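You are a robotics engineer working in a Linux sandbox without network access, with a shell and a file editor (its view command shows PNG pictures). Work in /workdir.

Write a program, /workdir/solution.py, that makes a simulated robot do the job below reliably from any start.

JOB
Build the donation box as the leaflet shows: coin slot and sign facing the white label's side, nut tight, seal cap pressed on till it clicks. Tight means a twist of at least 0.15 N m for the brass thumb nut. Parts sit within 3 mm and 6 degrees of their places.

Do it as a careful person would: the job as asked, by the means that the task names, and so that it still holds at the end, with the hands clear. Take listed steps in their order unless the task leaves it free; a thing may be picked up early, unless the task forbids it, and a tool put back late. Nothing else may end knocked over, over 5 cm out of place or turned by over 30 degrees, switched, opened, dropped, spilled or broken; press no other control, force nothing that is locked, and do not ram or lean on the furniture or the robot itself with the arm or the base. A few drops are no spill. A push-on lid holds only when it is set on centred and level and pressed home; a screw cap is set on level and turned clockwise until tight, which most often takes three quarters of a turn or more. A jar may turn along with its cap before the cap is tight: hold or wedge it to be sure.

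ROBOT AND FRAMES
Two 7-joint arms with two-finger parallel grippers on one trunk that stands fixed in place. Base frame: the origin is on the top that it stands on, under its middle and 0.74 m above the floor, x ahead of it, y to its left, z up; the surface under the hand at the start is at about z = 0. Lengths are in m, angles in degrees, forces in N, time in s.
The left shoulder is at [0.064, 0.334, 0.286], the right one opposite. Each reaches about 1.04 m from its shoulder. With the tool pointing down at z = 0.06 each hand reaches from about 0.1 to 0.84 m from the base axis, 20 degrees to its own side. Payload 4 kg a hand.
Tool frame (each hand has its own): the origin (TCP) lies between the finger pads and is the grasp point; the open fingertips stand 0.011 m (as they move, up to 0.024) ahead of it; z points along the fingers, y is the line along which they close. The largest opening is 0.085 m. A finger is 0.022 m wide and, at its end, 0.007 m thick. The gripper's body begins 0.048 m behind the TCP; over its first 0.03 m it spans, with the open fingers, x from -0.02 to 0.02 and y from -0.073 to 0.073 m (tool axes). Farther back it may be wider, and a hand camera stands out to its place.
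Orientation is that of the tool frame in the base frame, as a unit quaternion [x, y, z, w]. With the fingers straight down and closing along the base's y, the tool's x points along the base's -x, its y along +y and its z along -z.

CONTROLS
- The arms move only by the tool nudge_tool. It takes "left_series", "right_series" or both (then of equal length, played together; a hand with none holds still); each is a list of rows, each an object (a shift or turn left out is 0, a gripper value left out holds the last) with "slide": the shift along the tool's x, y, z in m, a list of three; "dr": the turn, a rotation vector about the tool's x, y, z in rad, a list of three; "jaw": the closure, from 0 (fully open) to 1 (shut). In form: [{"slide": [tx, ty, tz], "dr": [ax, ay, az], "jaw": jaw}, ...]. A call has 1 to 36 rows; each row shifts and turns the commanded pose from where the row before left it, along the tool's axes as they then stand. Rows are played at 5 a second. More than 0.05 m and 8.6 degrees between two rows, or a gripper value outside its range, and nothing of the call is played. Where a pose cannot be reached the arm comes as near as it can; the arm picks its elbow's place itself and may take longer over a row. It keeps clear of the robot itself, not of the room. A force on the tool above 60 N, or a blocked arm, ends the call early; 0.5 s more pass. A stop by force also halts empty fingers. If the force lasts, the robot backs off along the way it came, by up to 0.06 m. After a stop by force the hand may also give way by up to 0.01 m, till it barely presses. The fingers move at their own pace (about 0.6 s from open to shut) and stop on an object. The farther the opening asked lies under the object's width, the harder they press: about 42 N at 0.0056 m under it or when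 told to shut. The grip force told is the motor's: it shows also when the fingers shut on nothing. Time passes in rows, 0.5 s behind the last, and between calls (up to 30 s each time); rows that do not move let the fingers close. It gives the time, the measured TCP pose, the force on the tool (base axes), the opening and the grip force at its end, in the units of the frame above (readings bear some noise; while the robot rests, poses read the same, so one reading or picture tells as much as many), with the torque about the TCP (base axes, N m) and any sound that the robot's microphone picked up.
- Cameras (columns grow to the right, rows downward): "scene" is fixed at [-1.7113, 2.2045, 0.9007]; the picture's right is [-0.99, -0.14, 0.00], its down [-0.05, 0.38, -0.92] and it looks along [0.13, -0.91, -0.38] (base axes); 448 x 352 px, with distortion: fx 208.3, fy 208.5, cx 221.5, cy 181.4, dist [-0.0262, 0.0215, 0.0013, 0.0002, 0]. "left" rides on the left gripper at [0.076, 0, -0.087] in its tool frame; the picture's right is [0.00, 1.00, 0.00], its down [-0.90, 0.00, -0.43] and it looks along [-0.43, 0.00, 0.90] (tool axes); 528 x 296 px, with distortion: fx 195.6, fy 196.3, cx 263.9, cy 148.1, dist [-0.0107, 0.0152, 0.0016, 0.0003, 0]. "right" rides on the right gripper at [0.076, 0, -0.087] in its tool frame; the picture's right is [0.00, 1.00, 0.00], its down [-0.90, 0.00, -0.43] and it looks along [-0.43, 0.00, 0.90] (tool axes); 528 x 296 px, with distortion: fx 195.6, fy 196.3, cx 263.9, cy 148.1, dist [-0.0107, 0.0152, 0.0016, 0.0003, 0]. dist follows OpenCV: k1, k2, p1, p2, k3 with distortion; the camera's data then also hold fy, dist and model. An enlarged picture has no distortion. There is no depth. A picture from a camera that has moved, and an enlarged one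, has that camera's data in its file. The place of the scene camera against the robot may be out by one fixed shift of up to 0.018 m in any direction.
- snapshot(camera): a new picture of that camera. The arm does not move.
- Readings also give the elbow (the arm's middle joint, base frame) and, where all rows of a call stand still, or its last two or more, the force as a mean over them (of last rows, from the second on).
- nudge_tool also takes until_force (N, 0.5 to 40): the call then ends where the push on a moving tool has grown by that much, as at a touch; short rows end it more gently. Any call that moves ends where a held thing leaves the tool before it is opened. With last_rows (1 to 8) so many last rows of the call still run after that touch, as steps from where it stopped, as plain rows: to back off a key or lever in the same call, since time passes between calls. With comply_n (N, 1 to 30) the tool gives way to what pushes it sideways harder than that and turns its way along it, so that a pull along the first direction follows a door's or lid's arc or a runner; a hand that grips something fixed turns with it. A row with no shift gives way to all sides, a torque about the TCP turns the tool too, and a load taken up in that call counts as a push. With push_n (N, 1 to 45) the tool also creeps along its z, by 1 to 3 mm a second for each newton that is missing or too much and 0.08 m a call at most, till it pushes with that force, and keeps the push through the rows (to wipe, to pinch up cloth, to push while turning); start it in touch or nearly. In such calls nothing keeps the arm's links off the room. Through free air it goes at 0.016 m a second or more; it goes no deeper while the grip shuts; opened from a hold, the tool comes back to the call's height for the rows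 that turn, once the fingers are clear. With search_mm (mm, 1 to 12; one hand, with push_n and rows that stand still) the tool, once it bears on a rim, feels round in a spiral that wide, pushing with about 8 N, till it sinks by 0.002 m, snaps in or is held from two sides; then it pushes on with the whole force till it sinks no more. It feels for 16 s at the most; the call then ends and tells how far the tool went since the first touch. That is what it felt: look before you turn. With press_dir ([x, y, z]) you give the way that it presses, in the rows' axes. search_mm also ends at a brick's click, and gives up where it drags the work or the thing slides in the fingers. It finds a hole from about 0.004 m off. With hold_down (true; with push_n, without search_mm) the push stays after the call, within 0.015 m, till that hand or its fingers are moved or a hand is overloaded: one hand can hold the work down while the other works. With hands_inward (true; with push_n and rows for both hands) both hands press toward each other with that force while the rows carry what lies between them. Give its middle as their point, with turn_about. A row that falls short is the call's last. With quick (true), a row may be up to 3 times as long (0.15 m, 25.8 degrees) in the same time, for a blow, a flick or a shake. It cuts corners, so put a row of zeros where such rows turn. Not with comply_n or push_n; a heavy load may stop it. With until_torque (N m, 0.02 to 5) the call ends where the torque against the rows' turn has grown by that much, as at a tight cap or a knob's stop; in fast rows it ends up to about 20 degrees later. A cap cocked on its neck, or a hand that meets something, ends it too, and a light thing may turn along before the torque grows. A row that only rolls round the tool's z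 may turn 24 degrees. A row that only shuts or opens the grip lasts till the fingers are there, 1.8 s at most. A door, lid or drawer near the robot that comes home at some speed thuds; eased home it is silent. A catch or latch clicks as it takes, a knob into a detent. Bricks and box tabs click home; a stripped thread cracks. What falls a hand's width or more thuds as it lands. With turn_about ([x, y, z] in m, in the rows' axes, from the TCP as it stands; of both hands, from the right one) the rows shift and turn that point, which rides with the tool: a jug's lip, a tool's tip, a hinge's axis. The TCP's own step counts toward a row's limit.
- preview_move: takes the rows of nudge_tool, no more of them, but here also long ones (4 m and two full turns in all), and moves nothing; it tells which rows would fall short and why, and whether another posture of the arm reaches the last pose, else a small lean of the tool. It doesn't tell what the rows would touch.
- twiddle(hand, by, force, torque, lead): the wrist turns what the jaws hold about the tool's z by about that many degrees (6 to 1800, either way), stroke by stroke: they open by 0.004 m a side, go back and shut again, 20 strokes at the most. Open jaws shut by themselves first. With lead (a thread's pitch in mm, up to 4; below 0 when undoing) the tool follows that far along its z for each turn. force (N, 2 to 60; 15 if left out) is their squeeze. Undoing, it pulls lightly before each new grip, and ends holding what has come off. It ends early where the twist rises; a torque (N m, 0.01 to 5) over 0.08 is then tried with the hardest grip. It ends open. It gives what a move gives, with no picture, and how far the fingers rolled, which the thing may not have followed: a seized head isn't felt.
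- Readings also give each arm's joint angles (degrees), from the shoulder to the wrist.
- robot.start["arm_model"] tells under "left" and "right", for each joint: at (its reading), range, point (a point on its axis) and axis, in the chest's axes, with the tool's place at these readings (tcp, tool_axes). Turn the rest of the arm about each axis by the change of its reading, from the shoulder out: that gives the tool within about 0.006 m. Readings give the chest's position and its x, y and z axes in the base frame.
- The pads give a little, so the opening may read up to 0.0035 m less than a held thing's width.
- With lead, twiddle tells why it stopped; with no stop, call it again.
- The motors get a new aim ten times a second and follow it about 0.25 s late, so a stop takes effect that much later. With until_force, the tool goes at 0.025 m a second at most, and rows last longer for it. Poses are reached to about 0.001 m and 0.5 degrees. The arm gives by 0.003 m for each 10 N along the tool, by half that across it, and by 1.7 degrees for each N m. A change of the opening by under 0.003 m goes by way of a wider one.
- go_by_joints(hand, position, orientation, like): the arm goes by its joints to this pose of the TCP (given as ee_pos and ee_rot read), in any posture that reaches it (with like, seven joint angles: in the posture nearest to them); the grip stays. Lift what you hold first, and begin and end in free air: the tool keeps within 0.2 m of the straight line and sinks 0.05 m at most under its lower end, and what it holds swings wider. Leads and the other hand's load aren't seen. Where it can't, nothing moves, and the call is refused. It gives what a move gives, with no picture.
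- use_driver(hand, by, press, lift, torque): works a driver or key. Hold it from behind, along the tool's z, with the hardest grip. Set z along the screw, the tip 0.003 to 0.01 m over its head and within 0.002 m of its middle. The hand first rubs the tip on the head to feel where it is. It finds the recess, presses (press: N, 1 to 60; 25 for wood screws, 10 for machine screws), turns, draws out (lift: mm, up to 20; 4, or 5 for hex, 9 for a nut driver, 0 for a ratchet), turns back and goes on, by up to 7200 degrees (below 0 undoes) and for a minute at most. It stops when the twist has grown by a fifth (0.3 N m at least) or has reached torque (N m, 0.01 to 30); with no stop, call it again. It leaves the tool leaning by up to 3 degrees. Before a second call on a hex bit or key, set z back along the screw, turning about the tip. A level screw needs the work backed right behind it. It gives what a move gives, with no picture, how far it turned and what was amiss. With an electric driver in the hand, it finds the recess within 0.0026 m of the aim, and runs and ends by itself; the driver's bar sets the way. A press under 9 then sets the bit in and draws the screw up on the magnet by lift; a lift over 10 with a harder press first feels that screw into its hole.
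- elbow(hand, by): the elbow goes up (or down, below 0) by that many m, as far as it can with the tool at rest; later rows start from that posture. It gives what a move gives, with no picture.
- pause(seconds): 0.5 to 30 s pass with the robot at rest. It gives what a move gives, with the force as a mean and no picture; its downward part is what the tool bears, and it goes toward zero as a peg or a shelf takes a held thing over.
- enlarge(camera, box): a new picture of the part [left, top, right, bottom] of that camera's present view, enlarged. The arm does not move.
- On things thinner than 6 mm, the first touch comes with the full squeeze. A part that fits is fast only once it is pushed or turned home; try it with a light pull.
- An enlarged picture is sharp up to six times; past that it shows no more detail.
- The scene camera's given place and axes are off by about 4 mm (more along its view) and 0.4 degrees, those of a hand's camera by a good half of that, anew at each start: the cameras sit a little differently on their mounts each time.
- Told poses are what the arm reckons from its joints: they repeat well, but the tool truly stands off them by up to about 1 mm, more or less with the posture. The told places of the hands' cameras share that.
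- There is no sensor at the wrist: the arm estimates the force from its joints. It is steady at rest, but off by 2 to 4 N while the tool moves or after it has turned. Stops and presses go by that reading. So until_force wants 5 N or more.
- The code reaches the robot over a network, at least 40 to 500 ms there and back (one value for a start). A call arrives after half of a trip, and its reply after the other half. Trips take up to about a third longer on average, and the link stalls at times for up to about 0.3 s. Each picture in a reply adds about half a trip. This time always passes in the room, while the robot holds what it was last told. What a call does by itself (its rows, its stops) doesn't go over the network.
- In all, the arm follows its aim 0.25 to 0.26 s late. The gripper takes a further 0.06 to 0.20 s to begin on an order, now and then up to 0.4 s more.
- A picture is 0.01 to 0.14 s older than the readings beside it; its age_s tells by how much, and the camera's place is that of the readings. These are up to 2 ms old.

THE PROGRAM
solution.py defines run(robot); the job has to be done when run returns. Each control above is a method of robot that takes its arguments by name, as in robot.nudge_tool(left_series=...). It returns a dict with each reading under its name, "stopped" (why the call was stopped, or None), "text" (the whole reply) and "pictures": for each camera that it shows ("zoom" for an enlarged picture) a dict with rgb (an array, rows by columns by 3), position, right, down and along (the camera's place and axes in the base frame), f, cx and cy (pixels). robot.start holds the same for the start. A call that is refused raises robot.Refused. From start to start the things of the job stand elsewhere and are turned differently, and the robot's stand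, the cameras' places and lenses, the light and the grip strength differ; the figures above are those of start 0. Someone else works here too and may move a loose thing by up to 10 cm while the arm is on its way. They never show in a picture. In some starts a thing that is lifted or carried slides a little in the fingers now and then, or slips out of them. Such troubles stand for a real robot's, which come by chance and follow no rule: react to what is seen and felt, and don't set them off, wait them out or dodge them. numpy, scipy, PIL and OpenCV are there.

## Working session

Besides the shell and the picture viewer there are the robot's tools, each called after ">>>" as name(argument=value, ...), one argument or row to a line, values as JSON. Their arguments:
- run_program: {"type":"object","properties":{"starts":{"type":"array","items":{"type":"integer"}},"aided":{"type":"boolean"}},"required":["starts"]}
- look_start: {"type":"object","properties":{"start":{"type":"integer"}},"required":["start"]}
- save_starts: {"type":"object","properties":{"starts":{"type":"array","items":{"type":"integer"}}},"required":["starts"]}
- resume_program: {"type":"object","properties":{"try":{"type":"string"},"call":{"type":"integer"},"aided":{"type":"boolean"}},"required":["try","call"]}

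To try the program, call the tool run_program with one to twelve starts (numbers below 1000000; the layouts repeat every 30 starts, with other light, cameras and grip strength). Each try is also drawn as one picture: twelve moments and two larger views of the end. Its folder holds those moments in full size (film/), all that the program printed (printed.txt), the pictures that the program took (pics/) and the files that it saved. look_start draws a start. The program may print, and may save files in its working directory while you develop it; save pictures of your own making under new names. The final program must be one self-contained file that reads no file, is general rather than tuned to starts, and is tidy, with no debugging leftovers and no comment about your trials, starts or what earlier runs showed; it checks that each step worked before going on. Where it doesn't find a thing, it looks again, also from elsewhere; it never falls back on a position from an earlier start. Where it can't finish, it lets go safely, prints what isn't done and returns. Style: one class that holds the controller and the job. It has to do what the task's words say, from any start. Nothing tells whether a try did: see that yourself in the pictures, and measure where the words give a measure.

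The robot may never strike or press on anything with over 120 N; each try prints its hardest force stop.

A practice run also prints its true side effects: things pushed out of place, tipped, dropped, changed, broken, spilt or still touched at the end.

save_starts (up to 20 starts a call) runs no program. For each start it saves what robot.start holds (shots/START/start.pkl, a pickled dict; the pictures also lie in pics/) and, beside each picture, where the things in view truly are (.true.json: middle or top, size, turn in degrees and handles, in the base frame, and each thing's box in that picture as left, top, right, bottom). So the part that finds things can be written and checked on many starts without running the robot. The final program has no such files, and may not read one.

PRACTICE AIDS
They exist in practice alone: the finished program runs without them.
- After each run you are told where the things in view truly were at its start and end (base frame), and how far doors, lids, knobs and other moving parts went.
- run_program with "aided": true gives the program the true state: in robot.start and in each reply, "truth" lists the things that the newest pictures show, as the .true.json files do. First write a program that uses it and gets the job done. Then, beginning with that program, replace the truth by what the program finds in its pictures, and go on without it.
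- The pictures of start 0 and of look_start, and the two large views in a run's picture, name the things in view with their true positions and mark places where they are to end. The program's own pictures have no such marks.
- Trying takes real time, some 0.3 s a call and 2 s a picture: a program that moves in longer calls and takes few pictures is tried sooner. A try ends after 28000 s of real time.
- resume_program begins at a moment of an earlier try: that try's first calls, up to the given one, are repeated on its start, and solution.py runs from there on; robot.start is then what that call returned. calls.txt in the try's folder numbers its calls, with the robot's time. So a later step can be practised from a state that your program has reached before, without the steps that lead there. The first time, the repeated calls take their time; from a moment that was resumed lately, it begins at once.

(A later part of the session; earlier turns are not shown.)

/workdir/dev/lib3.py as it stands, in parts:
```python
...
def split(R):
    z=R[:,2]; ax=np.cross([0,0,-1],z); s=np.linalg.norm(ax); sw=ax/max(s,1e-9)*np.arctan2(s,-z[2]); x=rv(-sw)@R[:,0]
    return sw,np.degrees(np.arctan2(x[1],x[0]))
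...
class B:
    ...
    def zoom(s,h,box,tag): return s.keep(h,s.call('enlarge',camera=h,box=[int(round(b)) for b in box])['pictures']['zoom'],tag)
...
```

```bash
cd /workdir; cat src/f_job.py; cat src/b_models.py
```

```text
    # Planning grips

    def best_hold(self, hand, name, poses, hold, grip, lift):
        """Of these poses of a part, the one at which the hand can best grip it or let it go, and
        lift it so far: its cost and the pose. hold is the tool's pose in the part's frame."""
        tools = poses @ hold
        run = np.array([tools @ shift(z=-grip.back * share) for share in (0, 0.5, 1)] + [shift(z=lift) @ tools])
        strain, limbs = posture(hand, run.reshape(-1, 4, 4))
        costs = strain.reshape(4, -1).max(0) + (angle(tools[:, :3, 2], (0, 0, -1)) / 40) ** 2 + grip.cost
        others, best = self.solids("board", *self.group(name, hold)), (np.inf, None)
        for index in np.argsort(costs):
            if costs[index] >= best[0]:
                break
            opened = (run[:3, index, None] @ gripper(grip.opening)).reshape(-1, 4, 4)
            body = np.concatenate([opened, tools[index] @ gripper(grip.width), limbs[index::len(tools)]])
            room = clearance(body, others, 12)
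            cost = costs[index] + (12 - room) / 6
            if cost < best[0] and room > 0.5 and clearance(body, self.ground(), 1) > 0:
                best = cost, poses[index]
        return best

    def seats(self, name):
        """The poses in which a part may end."""
        model = MODELS[name]
        return self.assembly()[model.parent] @ frame(model.seat) @ model.twins[model.twins[:, 2, 2] > 0]

    def seating(self, hand, name, hold, grip):
        return self.best_hold(hand, name, self.seats(name), hold, grip, MODELS[name].stops[0])

    def plan_meeting(self, giver, name, pose, grip):
        """How the other hand can take over a part, held at this pose in the giver's tool frame,
        so as to fit it: the giver's tool pose, the part's pose in it and the taker's grip."""
        model, taker = MODELS[name], OTHER[giver]
        giving = np.concatenate([gripper(grip.width), gripper(grip.opening), shift(z=-30) @ gripper(grip.opening)])
        places = np.array([frame(place) for place in lattice((300, 380, 460), (-120, 0, 120), (170, 250, 330))])
        tools = (places[:, None] @ self.any_turns(1500)).reshape(-1, 4, 4)
        own = posture(giver, tools)[0] + posture(giver, tools @ shift(z=-grip.back))[0] + tools[:, 2, 3] / 150
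        tools, own = tools[np.isfinite(own)], own[np.isfinite(own)]
        things, least, best = np.concatenate([self.ground(), self.solids(name)]), np.inf, None
        for other in model.grips:
            finish = self.seating(taker, name, other.pose, other)[0]
            for twin in pose @ model.twins if np.isfinite(finish) else ():
                run = np.array([twin @ other.pose @ shift(z=-other.back * share) for share in (0, 0.5, 1)])
                taking = np.concatenate([*(run[:, None] @ gripper(other.opening)), run[0] @ gripper(other.width)])
                room = clearance(giving, taking, 6)
                if room < 1.5:
                    continue
                costs = own + finish + (6 - room) / 2 + sum(posture(taker, tools @ step)[0] for step in run[::2])
                everything = np.concatenate([giving, taking, twin @ model.solids])
                for index in np.argsort(costs)[:200]:
                    if costs[index] < least and clearance(tools[index] @ everything, things, 36) > 35:
                        least, best = costs[index], (tools[index], twin, other)
        return best

    def plan_pick(self, name):
        """Ways to pick a part up, best first: hand, the part's pose as gripped, and grip."""
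        model, pose, options = MODELS[name], self.loose[name], []
        if model.round:
            pose = pose @ spin(z=np.degrees(np.arctan2(pose[2, 1], pose[2, 0])))
        for hand, (index, grip) in product(SIDE, enumerate(model.grips)):
            cost, twin = self.best_hold(hand, name, pose @ model.twins, grip.pose, grip, 50)
            if np.isfinite(cost) and clearance(grip.pose @ gripper(grip.opening), self.bulk(name), 1) > 0:
                finish = self.seating(hand, name, grip.pose, grip)[0] if name in ORDER else 0
                cost += min(finish, 30) + 0.4 * self.picks.count((name, hand, index))
                options.append((cost, np.isfinite(finish), hand, twin, index))
        options.sort(key=lambda option: option[0])
        for last_resort, (_, direct, hand, twin, index) in product((False, True), options):
            grip = model.grips[index]
            if last_resort != bool(direct or self.plan_meeting(hand, name, inv(grip.pose), grip)):
                self.picks.append((name, hand, index))
                yield hand, twin, grip

    def plan_shove(self, name):
        """Ways to push a part clear of what is next to it, best first: hand and tool poses."""
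        model, pose, options = MODELS[name], self.loose[name], []
        solids, middle = pose @ model.solids, apply(pose, [model.middle])[0]
        points, others = apply(pose, model.points) - middle, self.solids(name, "board")
        ground, fingers = self.ground(), gripper(0)
        things, fixed = np.concatenate([others, ground]), self.solids("board", "stand", "base", *ORDER)
        tips = [(down(yaw, lean), max(-2, points[:, 2].min() + 2.5 + abs(lean) / 5))
                for yaw, lean in lattice(range(0, 360, 20), (0, -25, 25, -42, 42))]
        for way, length in product(turns((0, 360, 15))[:, :3, 0], (0.6, 1)):
            slides = np.array([frame(way * far) for far in np.linspace(0, length * (60 + model.size), 5)])
            if clearance(slides[:, None] @ solids, fixed, 1) < min(clearance(solids, fixed, 1), 0) - 2:
                continue
            merit = (clearance(slides[-1] @ solids, others) / 8 + clearance(slides[:, None] @ solids, things, 0)
                     + way @ unit((380, 0, 0) - middle) + 3 * length)
            behind = middle + way * ((points @ way).min() - 16)
            for turned, height in tips:
                start = frame(behind + (0, 0, height)) @ turned @ shift(z=-fingertip(0))
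                run = np.array([start @ shift(z=-60), *(slides @ start)])
                room = clearance(run[:, None] @ fingers, others, 8)
                if (room > 0.5 and clearance(run[:2, None] @ fingers, solids, 1) > 0.5
                        and clearance(run[:, None] @ fingers, ground, 1) > 0):
                    options += [(posture(hand, run)[0].max() - room / 4 - merit, hand, run) for hand in SIDE]
        return [(hand, run) for cost, hand, run in sorted(options, key=lambda item: item[0]) if cost < np.inf]

    # Handling parts

    def approach(self, hand, pose, grip):
        """Opens the hand and brings it to just short of a part, if there is a way."""
        self.jaws(hand, grip.opening)
        return self.travel(hand, pose @ grip.pose @ shift(z=-grip.back))

    def close_in(self, hand, name, pose, grip, spread=(2.5, 2.5, 0.7), swing=0.5):
        """Looks at the part once more, as it may have been moved, then goes in and grips it."""
        part = self.fit(name, pose, [self.look(hand, self.surroundings(name, pose, 10))], spread, swing)
        if not part.good:
            raise RuntimeError(f"the {name} is not where it was")
        self.grasp(hand, name, part.pose @ grip.pose, grip)

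    def grasp(self, hand, name, goal, grip):
        self.settle(hand, goal @ shift(z=10 - grip.back))
        self.move(hand, goal, 10, until_force=8)
        if norm((self.tool(hand) - goal)[:3, 3]) < 3:
            self.jaws(hand, 0)
            if self.gripping(hand, grip):
                return
        self.withdraw(hand, grip)
        raise RuntimeError(f"the fingers did not get hold of the {name}")

    def withdraw(self, hand, grip):
        self.jaws(hand, grip.opening)
        self.aim[hand] = self.tool(hand)
        self.move(hand, self.aim[hand] @ shift(z=-grip.back), 15)

    def pick(self, name):
        for hand, pose, grip in self.plan_pick(name):
            self.go_home(OTHER[hand])
            if self.approach(hand, pose, grip):
                self.close_in(hand, name, pose, grip)
                del self.loose[name]
                self.held = SimpleNamespace(hand=hand, name=name, grip=grip, pose=inv(grip.pose))
                if self.move(hand, shift(z=20) @ self.aim[hand], 10, until_force=25):
                    return
                self.release()
                raise RuntimeError(f"the {name} does not come away")
        if not self.shove(name):
            self.set_up, self.room = False, self.room + 35
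        raise RuntimeError(f"there was no way to grip the {name} where it lay")

    def shove(self, name):
        """Pushes a part out into the open with shut fingers, and tells whether there was a way to."""
        self.go_home(*SIDE)
        for hand, (over, start, *_, end) in self.plan_shove(name)[:60]:
            if self.gap(hand) > 2:
                self.jaws(hand, 0)
            if self.travel(hand, over):
                if self.move(hand, start, 10, until_force=8):
                    self.move(hand, end, 10, until_force=10)
                    self.astray[name] = frame(self.loose.pop(name)[:3, 3] + (end - start)[:3, 3])
                self.move(hand, self.aim[hand] @ inv(start) @ over, 15)
                return True
        return False

    def release(self):
        held, self.loose[self.held.name], self.held = self.held, self.placed()[self.held.name], None
        self.withdraw(held.hand, held.grip)

    def hand_over(self):
        """Passes the carried part to the other hand, which can hold it as it is to be fitted."""
        giver, taker, name = self.held.hand, OTHER[self.held.hand], self.held.name
        self.go_home(taker)
        meeting = self.plan_meeting(giver, name, self.held.pose, self.held.grip)
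        if meeting is None:
            self.put_down()
            raise RuntimeError(f"the {name} cannot be handed over as it was held")
        tool, twin, grip = meeting
        twin = inv(self.held.pose) @ twin
        self.go(giver, tool)
        self.find_in_hand([self.look(giver, self.surroundings(name, self.placed()[name], 15))])
        pose = self.placed()[name] @ twin
        if not self.approach(taker, pose, grip):
            raise RuntimeError(f"the {taker} hand cannot get to the {name}")
        self.close_in(taker, name, pose, grip, 2, 1.5)
        old, self.held = self.held, SimpleNamespace(hand=taker, name=name, grip=grip, pose=inv(grip.pose))
        self.withdraw(giver, old.grip)
        self.go_home(giver)

    def workable(self, base):
        """Whether the base stands level there, within reach of both hands and with room for them."""
        over = frame(base[:3, 3])
        tools = over @ shift(z=280) @ ROUND @ down(0)
        walls = self.solids("board", "stand", "base", *ORDER)
        small = [self.loose[name][:2, 3] for name in ("nut", "cap") if name in self.loose]
        return (base[2, 2] > np.cos(np.radians(1.5))
                and all(np.abs((place - base[:2, 3]) @ base[:2, :2]).max() > self.room for place in small)
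                and clearance(over @ boxes((-125, 125, -125, 125, 170, 450)), walls, 1) > 0
                and all(posture(hand, tools)[0].min() < 1.5 for hand in SIDE))

    def free_places(self, name, turned):
        """Poses on the board with room round them for a thing turned like this, best first."""
        model, board = MODELS[name], self.loose.get("board")
        if board is None:
            return []
        height = BOARD_TOP - apply(turned, model.corners)[:, 2].min() * (turned[2, 2] < 0.999)
        others, options = self.solids(name, "board"), []
        for place in apply(board, lattice(range(-270, 271, 15), range(-105, 106, 15), [height])):
            pose = frame(place) @ turned
            room = clearance(pose @ model.solids, others, 70)
            on_board = (np.abs(apply(inv(board) @ pose, model.corners)[:, :2]) < (274, 104)).all()
            if on_board and room > 15 and (name != "base" or self.workable(pose)):
                options.append((norm(place[:2] - (350, 0)) / 100 - room / 25, pose))
        return [pose for _, pose in sorted(options, key=lambda option: option[0])]

    def put_down(self):
        """Stands the carried part on a free place of the board, upright if the hand can do that."""
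        hand, name, hold = self.held.hand, self.held.name, inv(self.held.pose)
        now = frame(turn=turn_of(self.placed()[name]))
        for pose in (pose for turned in (upright(now), now) for pose in self.free_places(name, turned)):
            if (np.isfinite(self.best_hold(hand, name, pose[None], hold, self.held.grip, 30)[0])
                    and self.travel(hand, shift(z=22) @ pose @ hold)):
                break
        self.move(hand, shift(z=-self.placed()[name][2, 3] - 10) @ self.aim[hand], 10, until_force=8)
        self.release()

    def measure_work(self):
        """Measures the box and the carried part with both cameras. Gives the distance or the angle
        from its seat, whichever is more."""
        name = self.held.name
        self.find_in_hand(self.true_views(self.look_at_work(name, self.placed()[name])))
        pose = self.placed()[name]
        return max(deviation(MODELS[name], pose, self.nearest_seat(name, pose)))

    def line_up(self, height):
        """Brings the carried part to that height straight over its seat."""
        hand, name = self.held.hand, self.held.name
        for _ in range(3):
            self.measure_work()
            seat = self.nearest_seat(name, self.placed()[name])
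            if np.isinf(self.best_hold(hand, name, seat[None], inv(self.held.pose), self.held.grip, 0)[0]):
                raise RuntimeError(f"the {name} has slid too far in the fingers")
            miss = inv(self.placed()[name]) @ seat @ shift(z=height)
            self.settle(hand, seat @ shift(z=height) @ inv(self.held.pose))
            if norm(miss[:3, 3]) < 4 and norm(turn_of(miss)) < 4:
                break

    def look_at_work(self, name, pose):
        seat = self.seats(name)[0][:3, 3]
        points = np.vstack([self.surroundings(name, pose, 10), seat + lattice((-48, 48), (-48, 48), (-25, 10))])
        return [self.look(hand, points) for hand in SIDE]

    def nearest_seat(self, name, pose):
        return min(self.seats(name), key=lambda seat: norm(turn_of(inv(pose) @ seat)))

    def height_over_seat(self):
        name = self.held.name
        return (inv(self.seats(name)[0]) @ self.placed()[name])[2, 3]

    def lower(self, distance, force=8):
        """Moves the carried part along the rod until it meets that force; tells whether it did not."""
        axis, hand = self.loose["base"][:3, 2], self.held.hand
        return self.move(hand, frame(-distance * axis) @ self.aim[hand], 10, until_force=force)

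    def insert(self):
        """Brings the carried part over the box and down on to its seat, feeling for it if need be."""
        hand, name, stops = self.held.hand, self.held.name, MODELS[self.held.name].stops
        seat = self.seating(hand, name, inv(self.held.pose), self.held.grip)[1]
< truncated lines 259-305 >
...its seat."""
        if not self.held:
            views = self.locate(name)
            seat = self.nearest_seat(name, self.loose[name])
            if (deviation(MODELS[name], self.loose[name], seat)[0] < 10 and (name != "cap" or self.clicked)
                    and self.accept(name, views, seat)):
                return
            self.pick(name)
        if np.isinf(self.seating(self.held.hand, name, inv(self.held.pose), self.held.grip)[0]):
            self.hand_over()
        self.insert()
        if name == "cap":
            self.press_cap()
        hand, grip = self.held.hand, self.held.grip
        self.release()
        if name == "sign":
            self.straighten(hand, grip)
        seat = self.nearest_seat(name, self.loose[name])
        if not self.accept(name, self.look_at_work(name, seat), seat):
            raise RuntimeError(f"the {name} does not sit on its seat")

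    def press_cap(self):
        """Presses the cap till it clicks. If no click is heard, a light pull tells whether it is on."""
        for force in (18, 32):
            if "snap" not in self.heard:
                self.lower(15, force)
        if "snap" not in self.heard and self.lower(-15, 6):
            raise RuntimeError("the cap does not click")
        self.clicked = True

    def straighten(self, hand, grip):
        """The sign has play in its slot. While it leans, it is gripped upright and let go again,
        each time a little farther against the lean."""
        seat, against = self.seats("sign")[0], np.zeros(3)
        for _ in range(5):
            sign = self.fit("sign", seat, self.true_views(self.look_at_work("sign", seat)), 2.5, 2.5, slack=0.3)
            distance, turn = deviation(MODELS["sign"], sign.pose, seat)
            if not sign.good or distance > 7 or turn > 8 or angle(sign.pose[:3, 2], seat[:3, 2]) < 1.3:
                return
            against -= 0.6 * unit(sign.pose[:3, 2] - seat[:3, 2])
            level = copy(grip)
            level.pose = inv(sign.pose) @ frame(sign.pose[:3, 3] + against) @ upright(sign.pose) @ grip.pose
            self.close_in(hand, "sign", sign.pose, level)
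            self.withdraw(hand, grip)

    def tighten(self):
        """Turns the nut down the thread until it stands a twist well over what is asked."""
        grip = MODELS["nut"].grips[0]
        holds = shift(z=NUT_TIGHT + 1) @ ROUND @ grip.pose
        strains = {hand: posture(hand, self.loose["base"] @ holds)[0] for hand in SIDE}
        hand, index = min(product(SIDE, range(len(holds))),
                          key=lambda way: strains[way[0]].take(way[1] + np.arange(-4, 5), mode="wrap").max())
        self.jaws(hand, grip.opening)
        self.go(hand, self.loose["base"] @ holds[index] @ shift(z=-grip.back))
        self.take_vantage([OTHER[hand]], "nut", [(self.tool(hand) @ CAMERA)[:3, 3]])
        stops = 0
        for _ in range(8):
            self.true_views(self.look_at_work("nut", self.assembly()["nut"]))
            hold = frame((self.loose["base"] @ holds[0])[:3, 3], turn_of(self.aim[hand]))
            self.grasp(hand, "nut", hold, grip)
            reply = self.call("twiddle", hand=hand, by=120 if stops else 720, lead=NUT_PITCH, torque=0.2, force=20)
            self.withdraw(hand, grip)
            stops = stops + 1 if "torque asked" in reply["text"] else 0
            if stops == 2:
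                break
        seat = self.loose["base"] @ shift(z=NUT_TIGHT)
        self.tight = self.accept("nut", self.look_at_work("nut", seat), seat) and stops == 2
        if not self.tight:
            raise RuntimeError("the nut is not tight")

    def steps_left(self):
        steps = [(f"the {name} is not fitted", name not in self.built, lambda name=name: self.add(name))
                 for name in ORDER]
        steps.insert(3, ("the nut is not tight", not self.tight, self.tighten))
        steps.insert(0, ("the base is not set up", not self.set_up, self.place_base))
        return [(text, step) for text, needed, step in steps if needed]

    def regain(self, in_a_row):
        """Gets back to a known state after something went wrong."""
        self.go_home(*self.free_hands())
        if self.held and in_a_row % 3 == 0:
            self.put_down()
            self.go_home(*SIDE)
        if self.set_up:
            self.check_box()

    def check_box(self):
        """Makes sure that the box stands where it stood, or else finds it again."""
        views = []
        for _ in range(2):
            views.append(self.next_view("base", views, self.surroundings("base", self.loose["base"], 15)))
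        try:
            self.true_views(views)
        except RuntimeError:
            if self.held:
                self.rise(self.held.hand)
            self.locate_base()
            self.set_up = self.workable(self.loose["base"])

    def build(self):
        setbacks = in_a_row = 0
        try:
            self.begin()
            while self.steps_left() and setbacks < 20 and self.reading["clock"] < PATIENCE:
                try:
                    if in_a_row:
                        self.regain(in_a_row)
                    self.go_home(*self.free_hands())
                    self.steps_left()[0][1]()
                    in_a_row = 0
                except (RuntimeError, ValueError) as trouble:
                    print(f"Setback: {trouble}.")
                    setbacks, in_a_row = setbacks + 1, in_a_row + 1
        except (LookupError, RuntimeError, ValueError) as trouble:
            print(f"Stopping: {trouble}.")
        self.finish()

    def finish(self):
        """Sets down what is still held, takes the hands clear and says how far the job got."""
        for step in (lambda: self.held and self.put_down(), lambda: self.go_home(*self.free_hands())):
            try:
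                step()
            except RuntimeError as trouble:
                print(f"While clearing the hands: {trouble}.")
        left = [text for text, _ in self.steps_left()]
        print("Not done: " + "; ".join(left) + "." if left else "The donation box is built.")


def run(robot):
    DonationBox(robot).build()
SIDE = {"left": 1, "right": -1}
OTHER = {"left": "right", "right": "left"}
COLOURS = ("teal", "yellow", "red", "dark", "pale", "grey", "ink")
ROUND, BELOW = turns((0, 360, 30)), spin(x=180)
LEANING = turns(*((tip, 360, 12) for tip in range(0, 360, 15)))

# A part's origin is the middle of its underside; label, coin slot and print face its -y.
# colour picks the places to search, coarse is the step of that search, mark is the colour of what
# tells front from back, and sure is the share of its edges that must show for it to count as seen.
# rests are the ways it lies, and edges turn each edge that it can lean on to the x axis.
# seat is where it ends on its parent, leeway is how far off that it may seem to be, and stops are
# heights over the seat at which it is lined up.
MODELS = {
    "board": shape([(-280, 280, -110, 110, 0, 7, "grey")], step=10, solids=[(-280, 280, -110, 110, -9, 6)],
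                   coarse=20, rock=0.1, sure=0.4, rests=turns((0, 180, 5))),
    "stand": shape([(-34.4, 34.4, -7.7, 7.7, 0, 14, None)]),
    "leaflet": shape([(-210, 210, 0, 305, 0, 0, None), (106, 196, 21, 115, 1, 1, None),
                      (115, 186, 31, 106, 2, 2, "yellow"), (-175, -125, 165, 190, 2, 2, "teal")],
                     lines=[((x, 10, 1), (x, 276, 1)) for x in (-102, 0, 102)]
                     + [((-202, y, 1), (202, y, 1)) for y in (143, 276)], step=12,
                     solids=[(-212, 212, -2, 308, -4, 2), (-212, 212, 95, 220, -165, -4)],
                     coarse=20, rock=0.3, sure=0.38, rests=turns((60, 360, 5))),
    "base": shape([(-55.3, 55.3, -55.3, 55.3, 1.5, 22.5, "teal"), (-36.2, 36.2, -36.2, 36.2, 22.5, 31, "teal"),
                   (-47.2, 47.2, -55.8, -55.8, 3.3, 20.7, "pale")], [(3.9, 31, 178, None)],
                  solids=[(-56, 56, -56, 56, 0, 24), (-37, 37, -37, 37, 24, 32), (-4, 4, -4, 4, 32, 178)],
                  colour="teal", mark="pale", coarse=8, sure=0.45,
                  rests=turns((0, 360, 10)), edges=[spin(), spin(z=90)],
                  grips=grips((0, 0, 126), 7.8, 40, (0, -20, 20), range(0, 360, 30), back=80)
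                  + grips((0, 0, 167), 7.8, 40, (0,), range(0, 360, 30), cost=2)),
    "case": shape([(-40.5, 40.5, -40.5, 40.5, 0, 110, None), (-37.7, 37.7, -37.7, 37.7, 0, 110, None)],
                  solids=[(-40.5, 40.5, y, y + 2.8, 0, 110) for y in (-40.5, 37.7)]
                  + [(x, x + 2.8, -40.5, 40.5, 0, 110) for x in (-40.5, 37.7)],
                  step=4, clear=True, coarse=8, sure=0.36, rests=turns((0, 90, 9), (90, 180, 9)),
                  edges=[spin(), spin(y=90)], twins=shift(z=55) @ turns((0, 360, 90), (180, 360, 90)) @ shift(z=-55),
                  parent="base", seat=(0, 0, 24), stops=(180, 24),
                  grips=grips((0, -39.1, 87), 2.8, 30, (-30,))
                  + grips((0, -39.1, 87), 2.8, 30, (-15, 15, 30), cost=0.5)
                  + [grip for x in (-14, 14)
                     for grip in grips((x, -39.1, 94), 2.8, 30, (-55, -45, 45, 55), cost=1)]
                  + [grip for lean, side in product((35, 50, 70), (-1, 1))
                     for grip in grips((0, -18, 86), 81, 85, (side * lean,), (-side * 90,), cost=3)]),
    "lid": shape([(-43, 43, -43, 43, 7, 13, "yellow"), (-36.1, 36.1, -36.1, 36.1, 0, 7, "yellow"),
                  (-19.9, 19.9, -35.5, -19.6, 13, 26, "dark"), (-33.3, 33.3, 26, 38.5, 13, 25.5, "yellow"),
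                  (-30.4, 30.4, 30, 34, 25.5, 25.5, None)], rings=[(4.75, 0), (4.75, 13)], step=2.5,
                 colour="yellow", mark="dark", coarse=6, sure=0.4, rests=turns((0, 360, 10), (180, 360, 10)),
                 edges=[spin(), spin(z=90)], parent="base", seat=(0, 0, 127), stops=(76,),
                 grips=grips((0, 1.5, 14.8), 74, 85) + grips((0, 1.5, 18.4), 74, 85, (-20, 20), cost=0.5)
                 + grips((0, 1.5, 21), 74, 85, (-35, 35), cost=1)
                 + [grip for lean, z in ((-35, 21), (-20, 18.4), (20, 18.4), (35, 21)) for side in (1, -1)
                    for grip in grips((0, 32 - lean / 8, z), 66.6, 82, (side * lean,), (side * 90,), cost=1.5)]
                 + grips((0, 0, 5.8), 72.2, 85, yaws=range(0, 360, 90), way=BELOW)
                 + [grip for x in (-1, 1) for grip in grips((20 * x, 0, 6.5), 13, 40, (-50, -25, 0, 25, 50),
                                                            (90, 270), spin(y=90 * x), cost=1)
                    + grips((32 * x, -20, 6.5), 13, 40, (-30, 0, 30), way=spin(x=90), cost=1.5)]
                 + grips((0, 23, 12.7), 25.5, 50, (-30, 0, 30), way=spin(x=-90), cost=1.5)),
    "nut": shape(drums=[(8.2, 0, 14, "yellow"), (13.4, 14, 25.7, "yellow")], rings=[(4.2, 0), (4.2, 26)],
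                 step=1.2, colour="yellow", coarse=3, sure=0.48, round=True, twins=ROUND,
                 rests=turns((0, 1, 1), (180, 1, 1), (90, 360, 15), (70, 360, 15)),
                 parent="base", seat=(0, 0, 147), stops=(55,),
                 grips=grips((0, 0, 16.5), 27, 45, yaws=(0,))
                 + grips((0, 0, 16), 27, 45, (-55, -40, -20, 20, 40, 55), (0,), cost=0.5)
                 + grips((0, 0, 10), 16.4, 36, (-45, -20, 0, 20, 45), (0,), BELOW)
                 + [grip for x in (-1, 1) for grip in
                    grips((7 * x, 0, 20), 27, 45, (-70 * x, -90 * x), (0,), cost=1)
                    + grips((4 * x, 0, 0.5), 16.4, 36, (-90 * x,), (0,), cost=1)]),
    "cap": shape(drums=[(9, 0, 14.8, "red")], rings=[(4.2, 0), (6.15, 18)], solids=[(-9, 9, -9, 9, 0, 18)],
                 step=1.0, colour="red", coarse=2, sure=0.4, round=True, twins=ROUND,
                 rests=turns((0, 1, 1), (180, 1, 1), (90, 360, 15), (25, 360, 45)),
                 parent="base", seat=(0, 0, 168), stops=(34,),
                 grips=grips((0, 0, 4), 18, 36, yaws=(0,)) + grips((0, 0, 9.5), 18, 36, yaws=(0,), cost=1)
                 + grips((0, 0, 5.5), 18, 36, (-25, 25), (0,), cost=0.5)
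                 + grips((0, 0, 8.5), 18, 36, (-55, -45, 45, 55), (0,), cost=0.8)
                 + grips((0, 0, 6.5), 18, 36, (-45, 0, 45), (0,), BELOW)
                 + [grip for x in (-1, 1) for grip in
                    grips((4 * x, 0, 11.5), 18, 36, (-70 * x, -90 * x), (0,), cost=1)
                    + grips((4 * x, 0, -3.5), 18, 36, (-90 * x,), (0,), cost=1)]),
    "sign": shape([(-45, 45, -1.5, 1.5, 26, 96, "pale"), (-30, 30, -1.5, 1.5, 0, 26, None),
                   (-45, 45, -1.7, -1.7, 91, 96, "ink"), (-38, 38, -1.7, -1.7, 73, 81, "ink")], step=2.5,
                  mark="ink", coarse=6, sure=0.48, rests=turns((0, 360, 10), (90, 360, 10), (-90, 360, 10)),
                  edges=[spin(), spin(y=90)], parent="lid", seat=(0, 32, 13), stops=(36,), leeway=2.6,
                  grips=grips((0, 0, 72), 3, 24) + grips((0, 0, 72), 3, 24, (-20, 20), cost=0.3)
                  + [grip for x in (-1, 1) for grip in
                     grips((20 * x, 0, 62), 3, 24, (-30, 0, 30), way=spin(y=90 * x), cost=1)
                     + grips((0, -1.3 * x, 12), 60, 78, yaws=(90, 270), way=spin(x=-90 * x), cost=1)]),
    "patch": shape(rings=[(50, 10), (100, 10), (150, 10)], step=20, solids=[(0, 0, 0, 0, 0, 0)]),
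    "fingers": shape(lines=[(np.multiply(a, (1, side, 1)), np.multiply(b, (1, side, 1)))
                            for side in (1, -1) for a, b in (
        ((11, 44.27, -24), (11, 44.27, 8)), ((11, 49.37, -24), (11, 49.37, 8)),
        ((11, 44.3, -26.35), (11, 49.8, -26.35)), ((-8, 42.77, 11.15), (8, 42.77, 11.15)),
        ((-11, 42.77, -20), (-11, 42.77, 7)))], step=1, sure=0.25),
}
ORDER = ("case", "lid", "nut", "cap", "sign")
STAND_ON_BOARD = shift(200, 50, 7)
BOARD_TOP, NUT_TIGHT, NUT_PITCH = 7, 139.5, 1.25
PATIENCE = 2400  # s after which no new step is begun

TABLE = boxes((-400, 1200, -1000, 1000, -50, -1))
# Other things may stand beyond the space round the board, so the arms stay high out there.
FENCE = turns((0, 360, 180))[:, None] @ boxes((600, 2000, -2000, 2000, 0, 260), (-600, 600, 390, 2000, 0, 260))
TRUNK = np.concatenate([boxes((-150, 45, -45, 45, 0, 800))] + [
    shift(62, y) @ spin(z=turn) @ boxes((-50, 50, -29, 29, 0, 220), (-64, 64, -37, 37, 220, 340))
    for y in (-332, 332) for turn in (0, 60, 120)])
CAMERA = frame((76, 0, -86.8)) @ spin(y=-25.5) @ spin(z=90)
LENS = SimpleNamespace(focal=196, centre=np.array([264, 148]))
PARKED = {hand: shift(310, 500 * side, 420) @ down(90 * side) for hand, side in SIDE.items()}
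PARKED_JOINTS = [-34, 0, 0, 87, 0, 93, -56]
# Poses (x, y, z, yaw, lean) from which the left hand looks the table over; mirrored for the right.
FIRST_ROUND = ((360, 380, 420, 90, 0), (240, 160, 380, 90, 0), (380, 0, 380, 90, 0),
               (580, 120, 360, 90, 0), (600, 340, 380, 90, 0), (440, 440, 420, 150, 0))
SECOND_ROUND = ((380, 520, 420, 20, 0), (330, 200, 400, 0, 0), (440, 20, 400, 30, -15),
                (560, 200, 400, 0, -25), (520, 460, 420, 60, -25))
```

```bash
cd /workdir; ls runs/036_start59 runs/036_start59/pics | tr '\n' ' '; cat runs/036_start59/printed.txt; cut -c1-150 runs/036_start59/calls.txt | grep -n -E "snapshot|enlarge" | cut -c1-120
```

```text
runs/036_start59: calls.txt film film.png pics printed.txt solution.py  runs/036_start59/pics: 000_left.json 000_left.png 000_right.json 000_right.png 000_scene.json 000_scene.png 007_zoom.json 007_zoom.png 008_zoom.json 008_zoom.png 011_left.json 011_left.png 015_left.json 015_left.png 018_left.json 018_left.png 022_left.json 022_left.png 025_left.json 025_left.png 029_left.json 029_left.png 034_right.json 034_right.png 038_right.json 038_right.png 041_right.json 041_right.png 045_right.json 045_right.png 048_right.json 048_right.png 052_right.json 052_right.png 058_left.json 058_left.png 062_left.json 062_left.png 065_left.json 065_left.png 069_left.json 069_left.png 072_left.json 072_left.png 077_right.json 077_right.png 081_right.json 081_right.png 084_right.json 084_right.png 087_right.json 087_right.png 091_right.json 091_right.png 098_zoom.json 098_zoom.png 101_zoom.json 101_zoom.png 107_zoom.json 107_zoom.png 111_zoom.json 111_zoom.png 115_zoom.json 115_zoom.png 119_zoom.json 119_zoom.png 124_zoom.json 124_zoom.png 127_zoom.json 127_zoom.png 130_zoom.json 130_zoom.png 134_zoom.json 134_zoom.png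 137_zoom.json 137_zoom.png 141_zoom.json 141_zoom.png 145_zoom.json 145_zoom.png 151_left.json 151_left.png 154_left.json 154_left.png 158_left.json 158_left.png 161_left.json 161_left.png 164_left.json 164_left.png 167_left.json 167_left.png 171_right.json 171_right.png 175_right.json 175_right.png 178_right.json 178_right.png 181_right.json 181_right.png 184_right.json 184_right.png 187_right.json 187_right.png 192_zoom.json 192_zoom.png 195_zoom.json 195_zoom.png 199_zoom.json 199_zoom.png 205_left.json 205_left.png 208_left.json 208_left.png 211_left.json 211_left.png 214_left.json 214_left.png 217_left.json 217_left.png 221_right.json 221_right.png 225_right.json 225_right.png 228_right.json 228_right.png 231_right.json 231_right.png 234_right.json 234_right.png 239_zoom.json 239_zoom.png 242_zoom.json 242_zoom.png 245_zoom.json 245_zoom.png Stopping: the case is nowhere to be seen.
Not done: the case is not fitted; the lid is not fitted; the nut is not fitted; the nut is not tight; the cap is not fitted; the sign is not fitted.
5:5 18.6 s enlarge
6:6 19.0 s enlarge
9:9 21.9 s snapshot
12:12 25.2 s snapshot
15:15 28.4 s snapshot
18:18 31.6 s snapshot
21:21 34.9 s snapshot
24:24 38.5 s snapshot
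28:28 46.6 s snapshot
31:31 50.0 s snapshot
34:34 53.2 s snapshot
37:37 56.4 s snapshot
40:40 59.5 s snapshot
43:43 63.1 s snapshot
47:47 101.9 s snapshot
50:50 105.7 s snapshot
53:53 109.0 s snapshot
56:56 112.2 s snapshot
59:59 116.3 s snapshot
63:63 122.3 s snapshot
66:66 126.0 s snapshot
69:69 129.3 s snapshot
72:72 132.6 s snapshot
75:75 136.8 s snapshot
80:80 179.0 s enlarge
83:83 185.0 s enlarge
88:88 198.1 s enlarge
91:91 207.3 s enlarge
94:94 222.0 s enlarge
97:97 243.3 s enlarge
101:101 254.6 s enlarge
104:104 258.8 s enlarge
107:107 264.0 s enlarge
110:110 296.1 s enlarge
113:113 301.8 s enlarge
116:116 317.6 s enlarge
120:120 329.4 s enlarge
125:125 353.3 s snapshot
128:128 356.7 s snapshot
131:131 360.1 s snapshot
134:134 363.2 s snapshot
137:137 366.4 s snapshot
140:140 369.9 s snapshot
144:144 378.0 s snapshot
147:147 381.4 s snapshot
150:150 384.6 s snapshot
153:153 387.7 s snapshot
156:156 390.9 s snapshot
159:159 394.5 s snapshot
163:163 432.7 s enlarge
166:166 441.8 s enlarge
169:169 457.9 s enlarge
174:174 484.0 s snapshot
177:177 488.0 s snapshot
180:180 491.2 s snapshot
183:183 494.4 s snapshot
186:186 498.6 s snapshot
190:190 504.7 s snapshot
193:193 508.5 s snapshot
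196:196 511.7 s snapshot
199:199 514.9 s snapshot
202:202 519.0 s snapshot
206:206 554.0 s enlarge
209:209 563.3 s enlarge
212:212 579.3 s enlarge
```

```bash
cd /workdir; sed -n 255,308p src/f_job.py; cat > tmp/mont.py <<'E'
import cv2,glob,numpy as np,sys
fs=sorted(glob.glob('runs/036_start59/pics/*zoom.png'))[2:]
ims=[]
for f in fs:
    im=cv2.imread(f); im=cv2.resize(im,(480,270),interpolation=cv2.INTER_AREA); cv2.putText(im,f.split('/')[-1][:3],(5,20),0,0.7,(0,0,255),2); ims.append(im)
while len(ims)%4: ims.append(np.zeros_like(ims[0]))
cv2.imwrite('tmp/m.png',np.vstack([np.hstack(ims[i:i+4]) for i in range(0,len(ims),4)]))
E
python3 tmp/mont.py; nproc
```

```text
    def insert(self):
        """Brings the carried part over the box and down on to its seat, feeling for it if need be."""
        hand, name, stops = self.held.hand, self.held.name, MODELS[self.held.name].stops
        seat = self.seating(hand, name, inv(self.held.pose), self.held.grip)[1]
        if seat is None:
            raise RuntimeError(f"the {name} cannot be fitted as it is held")
        self.go(hand, seat @ shift(z=stops[0]) @ inv(self.held.pose))
        self.take_vantage([OTHER[hand]], name, [(self.tool(hand) @ CAMERA)[:3, 3]])
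        for height, lower in zip(stops, stops[1:]):
            self.line_up(height)
            self.lower(self.height_over_seat() - lower)
        self.heard = ""
        for attempt in range(4):
            self.line_up(stops[-1])
            self.lower(self.height_over_seat() + 5)
            if attempt and self.height_over_seat() > 3.5:
                way = -self.loose["base"][:3, 2] @ self.aim[hand][:3, :3]
                self.play(hand, [{}] * 5, push_n=10, search_mm=5, press_dir=way.tolist())
                self.lower(self.height_over_seat() + 5)
            if "snap" in self.heard or self.measure_work() < 4:
                return
            self.lower(self.height_over_seat() - stops[-1], 15)
        raise RuntimeError(f"the {name} does not go on to its seat")

    # The job

    def begin(self):
        self.go_home(*SIDE)
        for hand in SIDE:
            self.calibrate(hand)
        self.survey(FIRST_ROUND)
        if not all(name in self.loose for name in ("leaflet", "board", "base", *ORDER)):
            self.survey(SECOND_ROUND)

    def place_base(self):
        """Leaves the base where it is if the box can be built there; else stands it on the board."""
        if not self.held:
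            self.locate_base()
            base = self.loose["base"]
            self.set_up = self.workable(base) or not self.free_places("base", upright(base))
            if self.set_up:
                return
            self.pick("base")
        self.put_down()
        self.locate_base()
        self.set_up = self.workable(self.loose["base"])
        if not self.set_up:
            raise RuntimeError("the base does not stand well")

    def add(self, name):
        """Fits one part, and checks with both cameras that it sits on its seat."""
        if not self.held:
            views = self.locate(name)
            seat = self.nearest_seat(name, self.loose[name])
2
```

View /workdir/tmp/m.png

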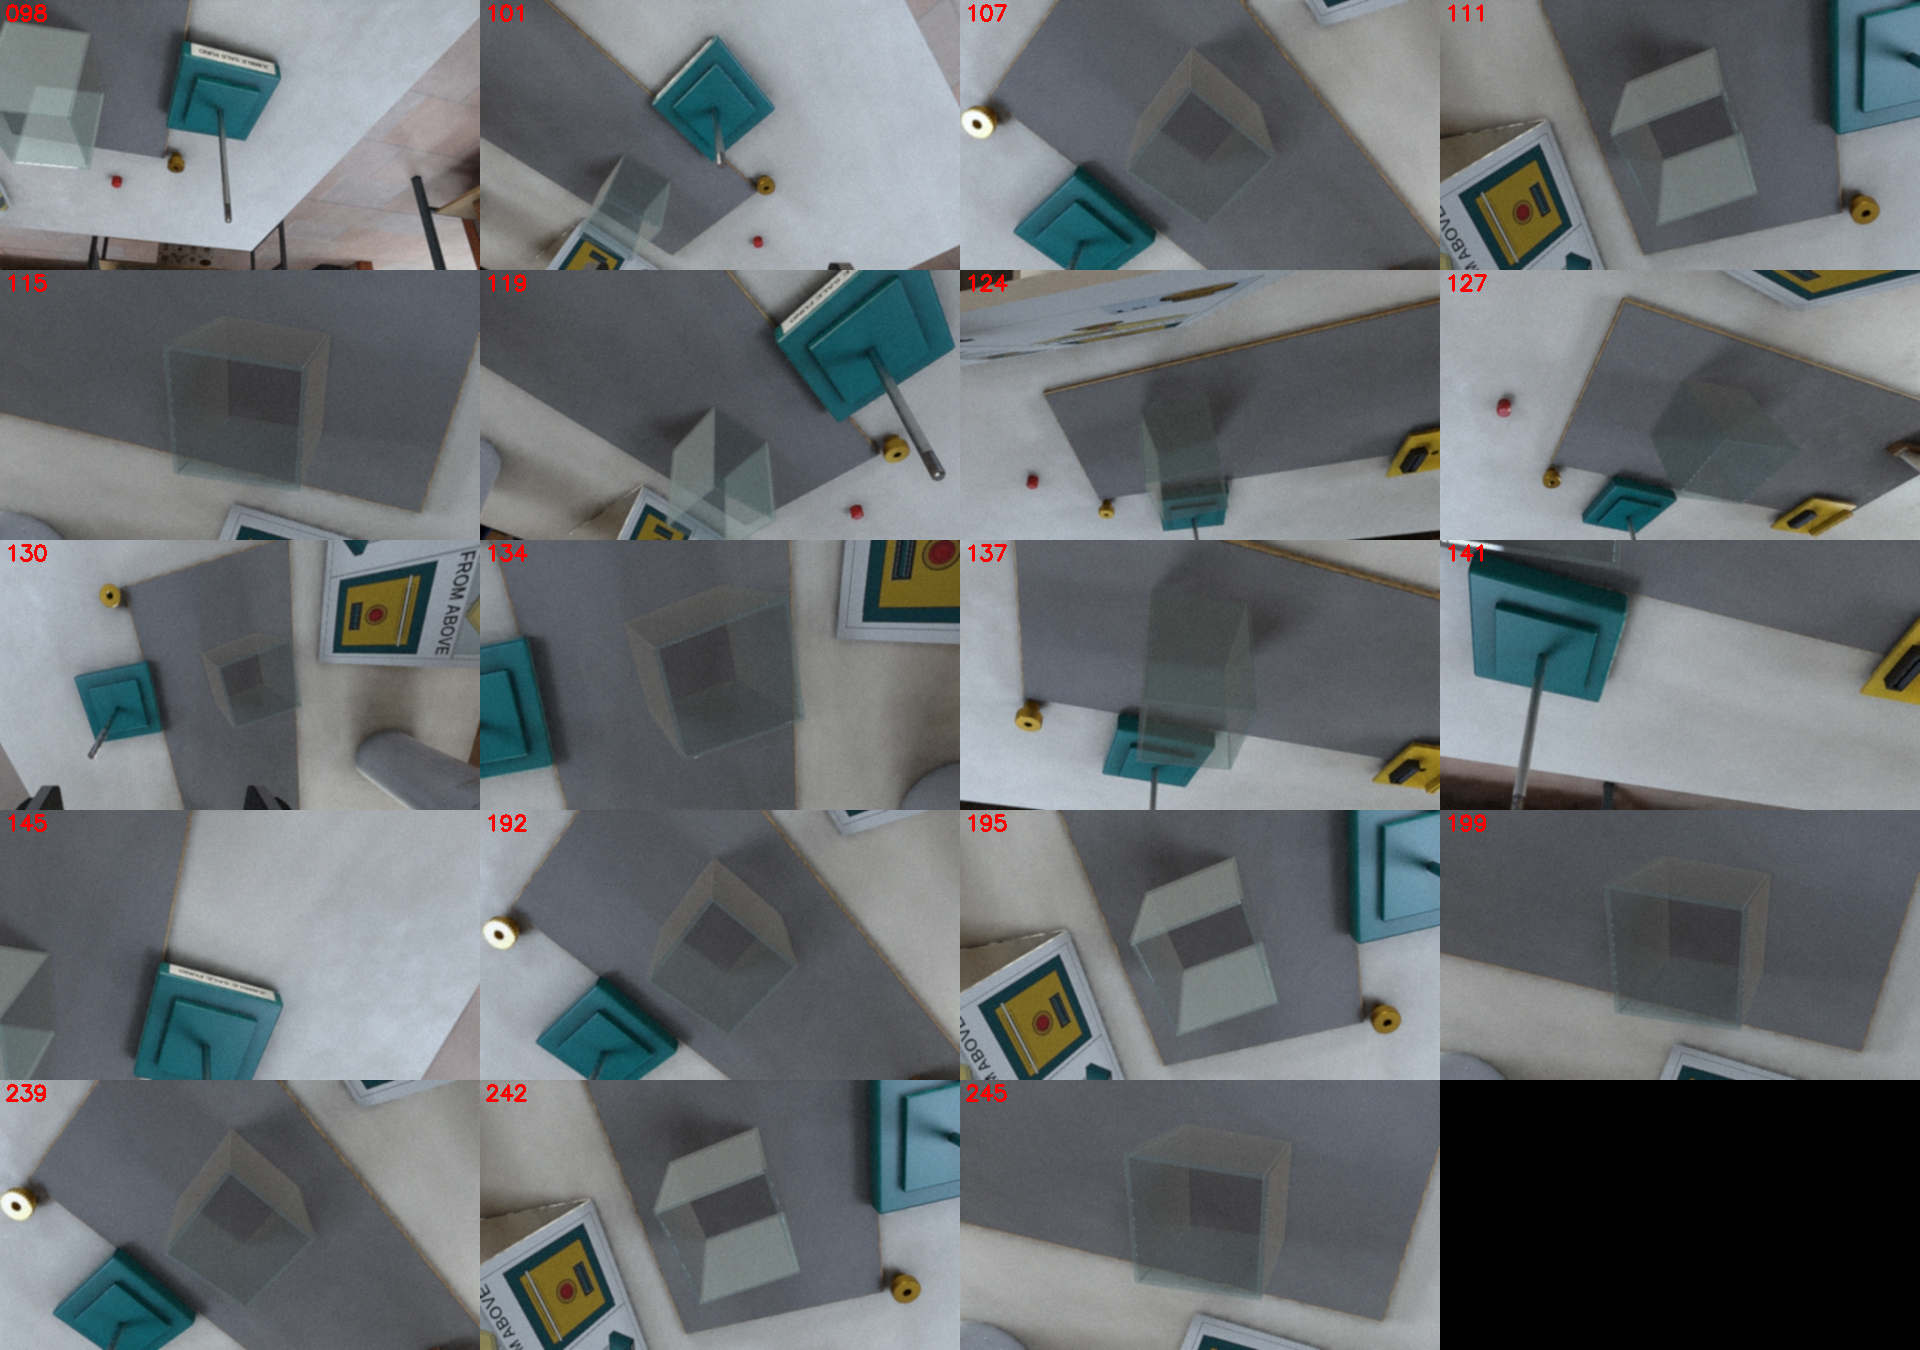

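```bash
cd /workdir; cat runs/036_start59/pics/107_zoom.json | head -c 900; echo; cat runs/036_start59/pics/034_right.json | head -c 900; echo; sed -n 1,6p runs/036_start59/calls.txt; cat src/c_motion.py | head -80
```

```text
{"position": [0.3808, -0.4568, 0.4105], "right": [-1.0, -0.0019, -0.0029], "down": [-0.0033, 0.7944, 0.6073], "along": [0.0012, 0.6073, -0.7944], "f": 474.5, "cx": 262.5, "cy": 274.6, "age_s": 0.04}
{"position": [0.3601, -0.4562, 0.5063], "right": [-1.0, -0.003, 0.0006], "down": [-0.0023, 0.9027, 0.4304], "along": [-0.0018, 0.4304, -0.9027], "f": 195.6, "cx": 263.9, "cy": 148.1, "fy": 196.3, "dist": [-0.0107, 0.0152, 0.0016, 0.0003, 0], "model": "radial", "age_s": 0.037}
1 1.2 s nudge_tool
2 2.1 s nudge_tool
3 7.5 s go_by_joints
4 18.4 s go_by_joints
5 18.6 s enlarge
6 19.0 s enlarge
class DonationBox:
    """Controls both arms and builds the box. A step that goes wrong raises RuntimeError."""

    def __init__(self, robot):
        self.robot, self.reading, self.heard = robot, robot.start, ""
        self.random = np.random.default_rng(0)
        self.aim = {hand: self.tool(hand) for hand in SIDE}
        self.mount = {hand: np.eye(4) for hand in SIDE}
        self.white = {hand: np.ones(3) for hand in SIDE}
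        self.loose = {}  # poses of the things that stand about, the base among them
        self.astray = {}  # where parts that fell or were moved have last been
        self.built = {}  # poses of the fitted parts in the base's frame
        self.held = None  # hand, name, grip and pose in the tool's frame of the part being carried
        self.picks = []  # grips used so far, so that another gets its turn after a failure
        self.room = 98  # how far from the rod the nut and the cap have to lie
        self.set_up = self.tight = self.clicked = False

    # What is where

    def tool(self, hand):
        pose = frame(np.multiply(self.reading[f"{hand}_ee_pos"], 1000))
        pose[:3, :3] = Rotation.from_quat(self.reading[f"{hand}_ee_rot"]).as_matrix()
        return pose

    def gap(self, hand):
        return float(np.clip(self.reading[f"{hand}_finger_gap"] * 1000, 0, 85))

    def free_hands(self):
        return [hand for hand in SIDE if not (self.held and self.held.hand == hand)]

    def group(self, name, pose):
        """The poses of a thing and, if it is the base, of what is built on it."""
        return {name: pose, **{part: pose @ self.built[part] for part in self.built if name == "base"}}

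    def assembly(self):
        return self.group("base", self.loose["base"]) if "base" in self.loose else {}

    def placed(self):
        carried = {self.held.name: self.tool(self.held.hand) @ self.held.pose} if self.held else {}
        return {**self.loose, **self.assembly(), **carried}

    def solids(self, *without, poses=None):
        """Boxes round the trunk and all known things but those named."""
        poses = {**self.placed(), **(poses or {})}
        return np.concatenate([TRUNK[:0] if "trunk" in without else TRUNK] + [
            pose @ MODELS[name].solids for name, pose in poses.items() if name not in without])

    def ground(self):
        """Boxes round the table and the board, and round the space that is not known to be free."""
        if "board" not in self.loose:
            return TABLE
        return np.concatenate([TABLE, *(self.loose["board"] @ part for part in (MODELS["board"].solids, *FENCE))])

    def bulk(self, name):
        """Boxes round a part's group, in the part's frame."""
        return np.concatenate([pose @ MODELS[part].solids for part, pose in self.group(name, np.eye(4)).items()])

    def screens(self, name, poses=None):
        """Boxes round what can hide a part."""
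        return self.solids(name, "board", poses=poses)

    def arm(self, hand):
        tool = self.tool(hand)
        return np.concatenate([tool @ gripper(self.gap(hand)), posture(hand, tool[None])[1]])

    # Moving

    def call(self, name, **arguments):
        try:
            reply = getattr(self.robot, name)(**arguments)
        except self.robot.Refused as refusal:
            raise RuntimeError(f"{name} was refused: {refusal}") from refusal
        if "left_ee_pos" in reply:
            self.reading = reply
        self.heard += "".join(line for line in reply["text"].splitlines() if "heard" in line)
        return reply

    def rows(self, hand, poses):
        steps = inv(np.concatenate([self.aim[hand][None], poses[:-1]])) @ poses
        return [{"slide": (step[:3, 3] / 1000).tolist(), "dr": np.radians(turn_of(step)).tolist()}
```

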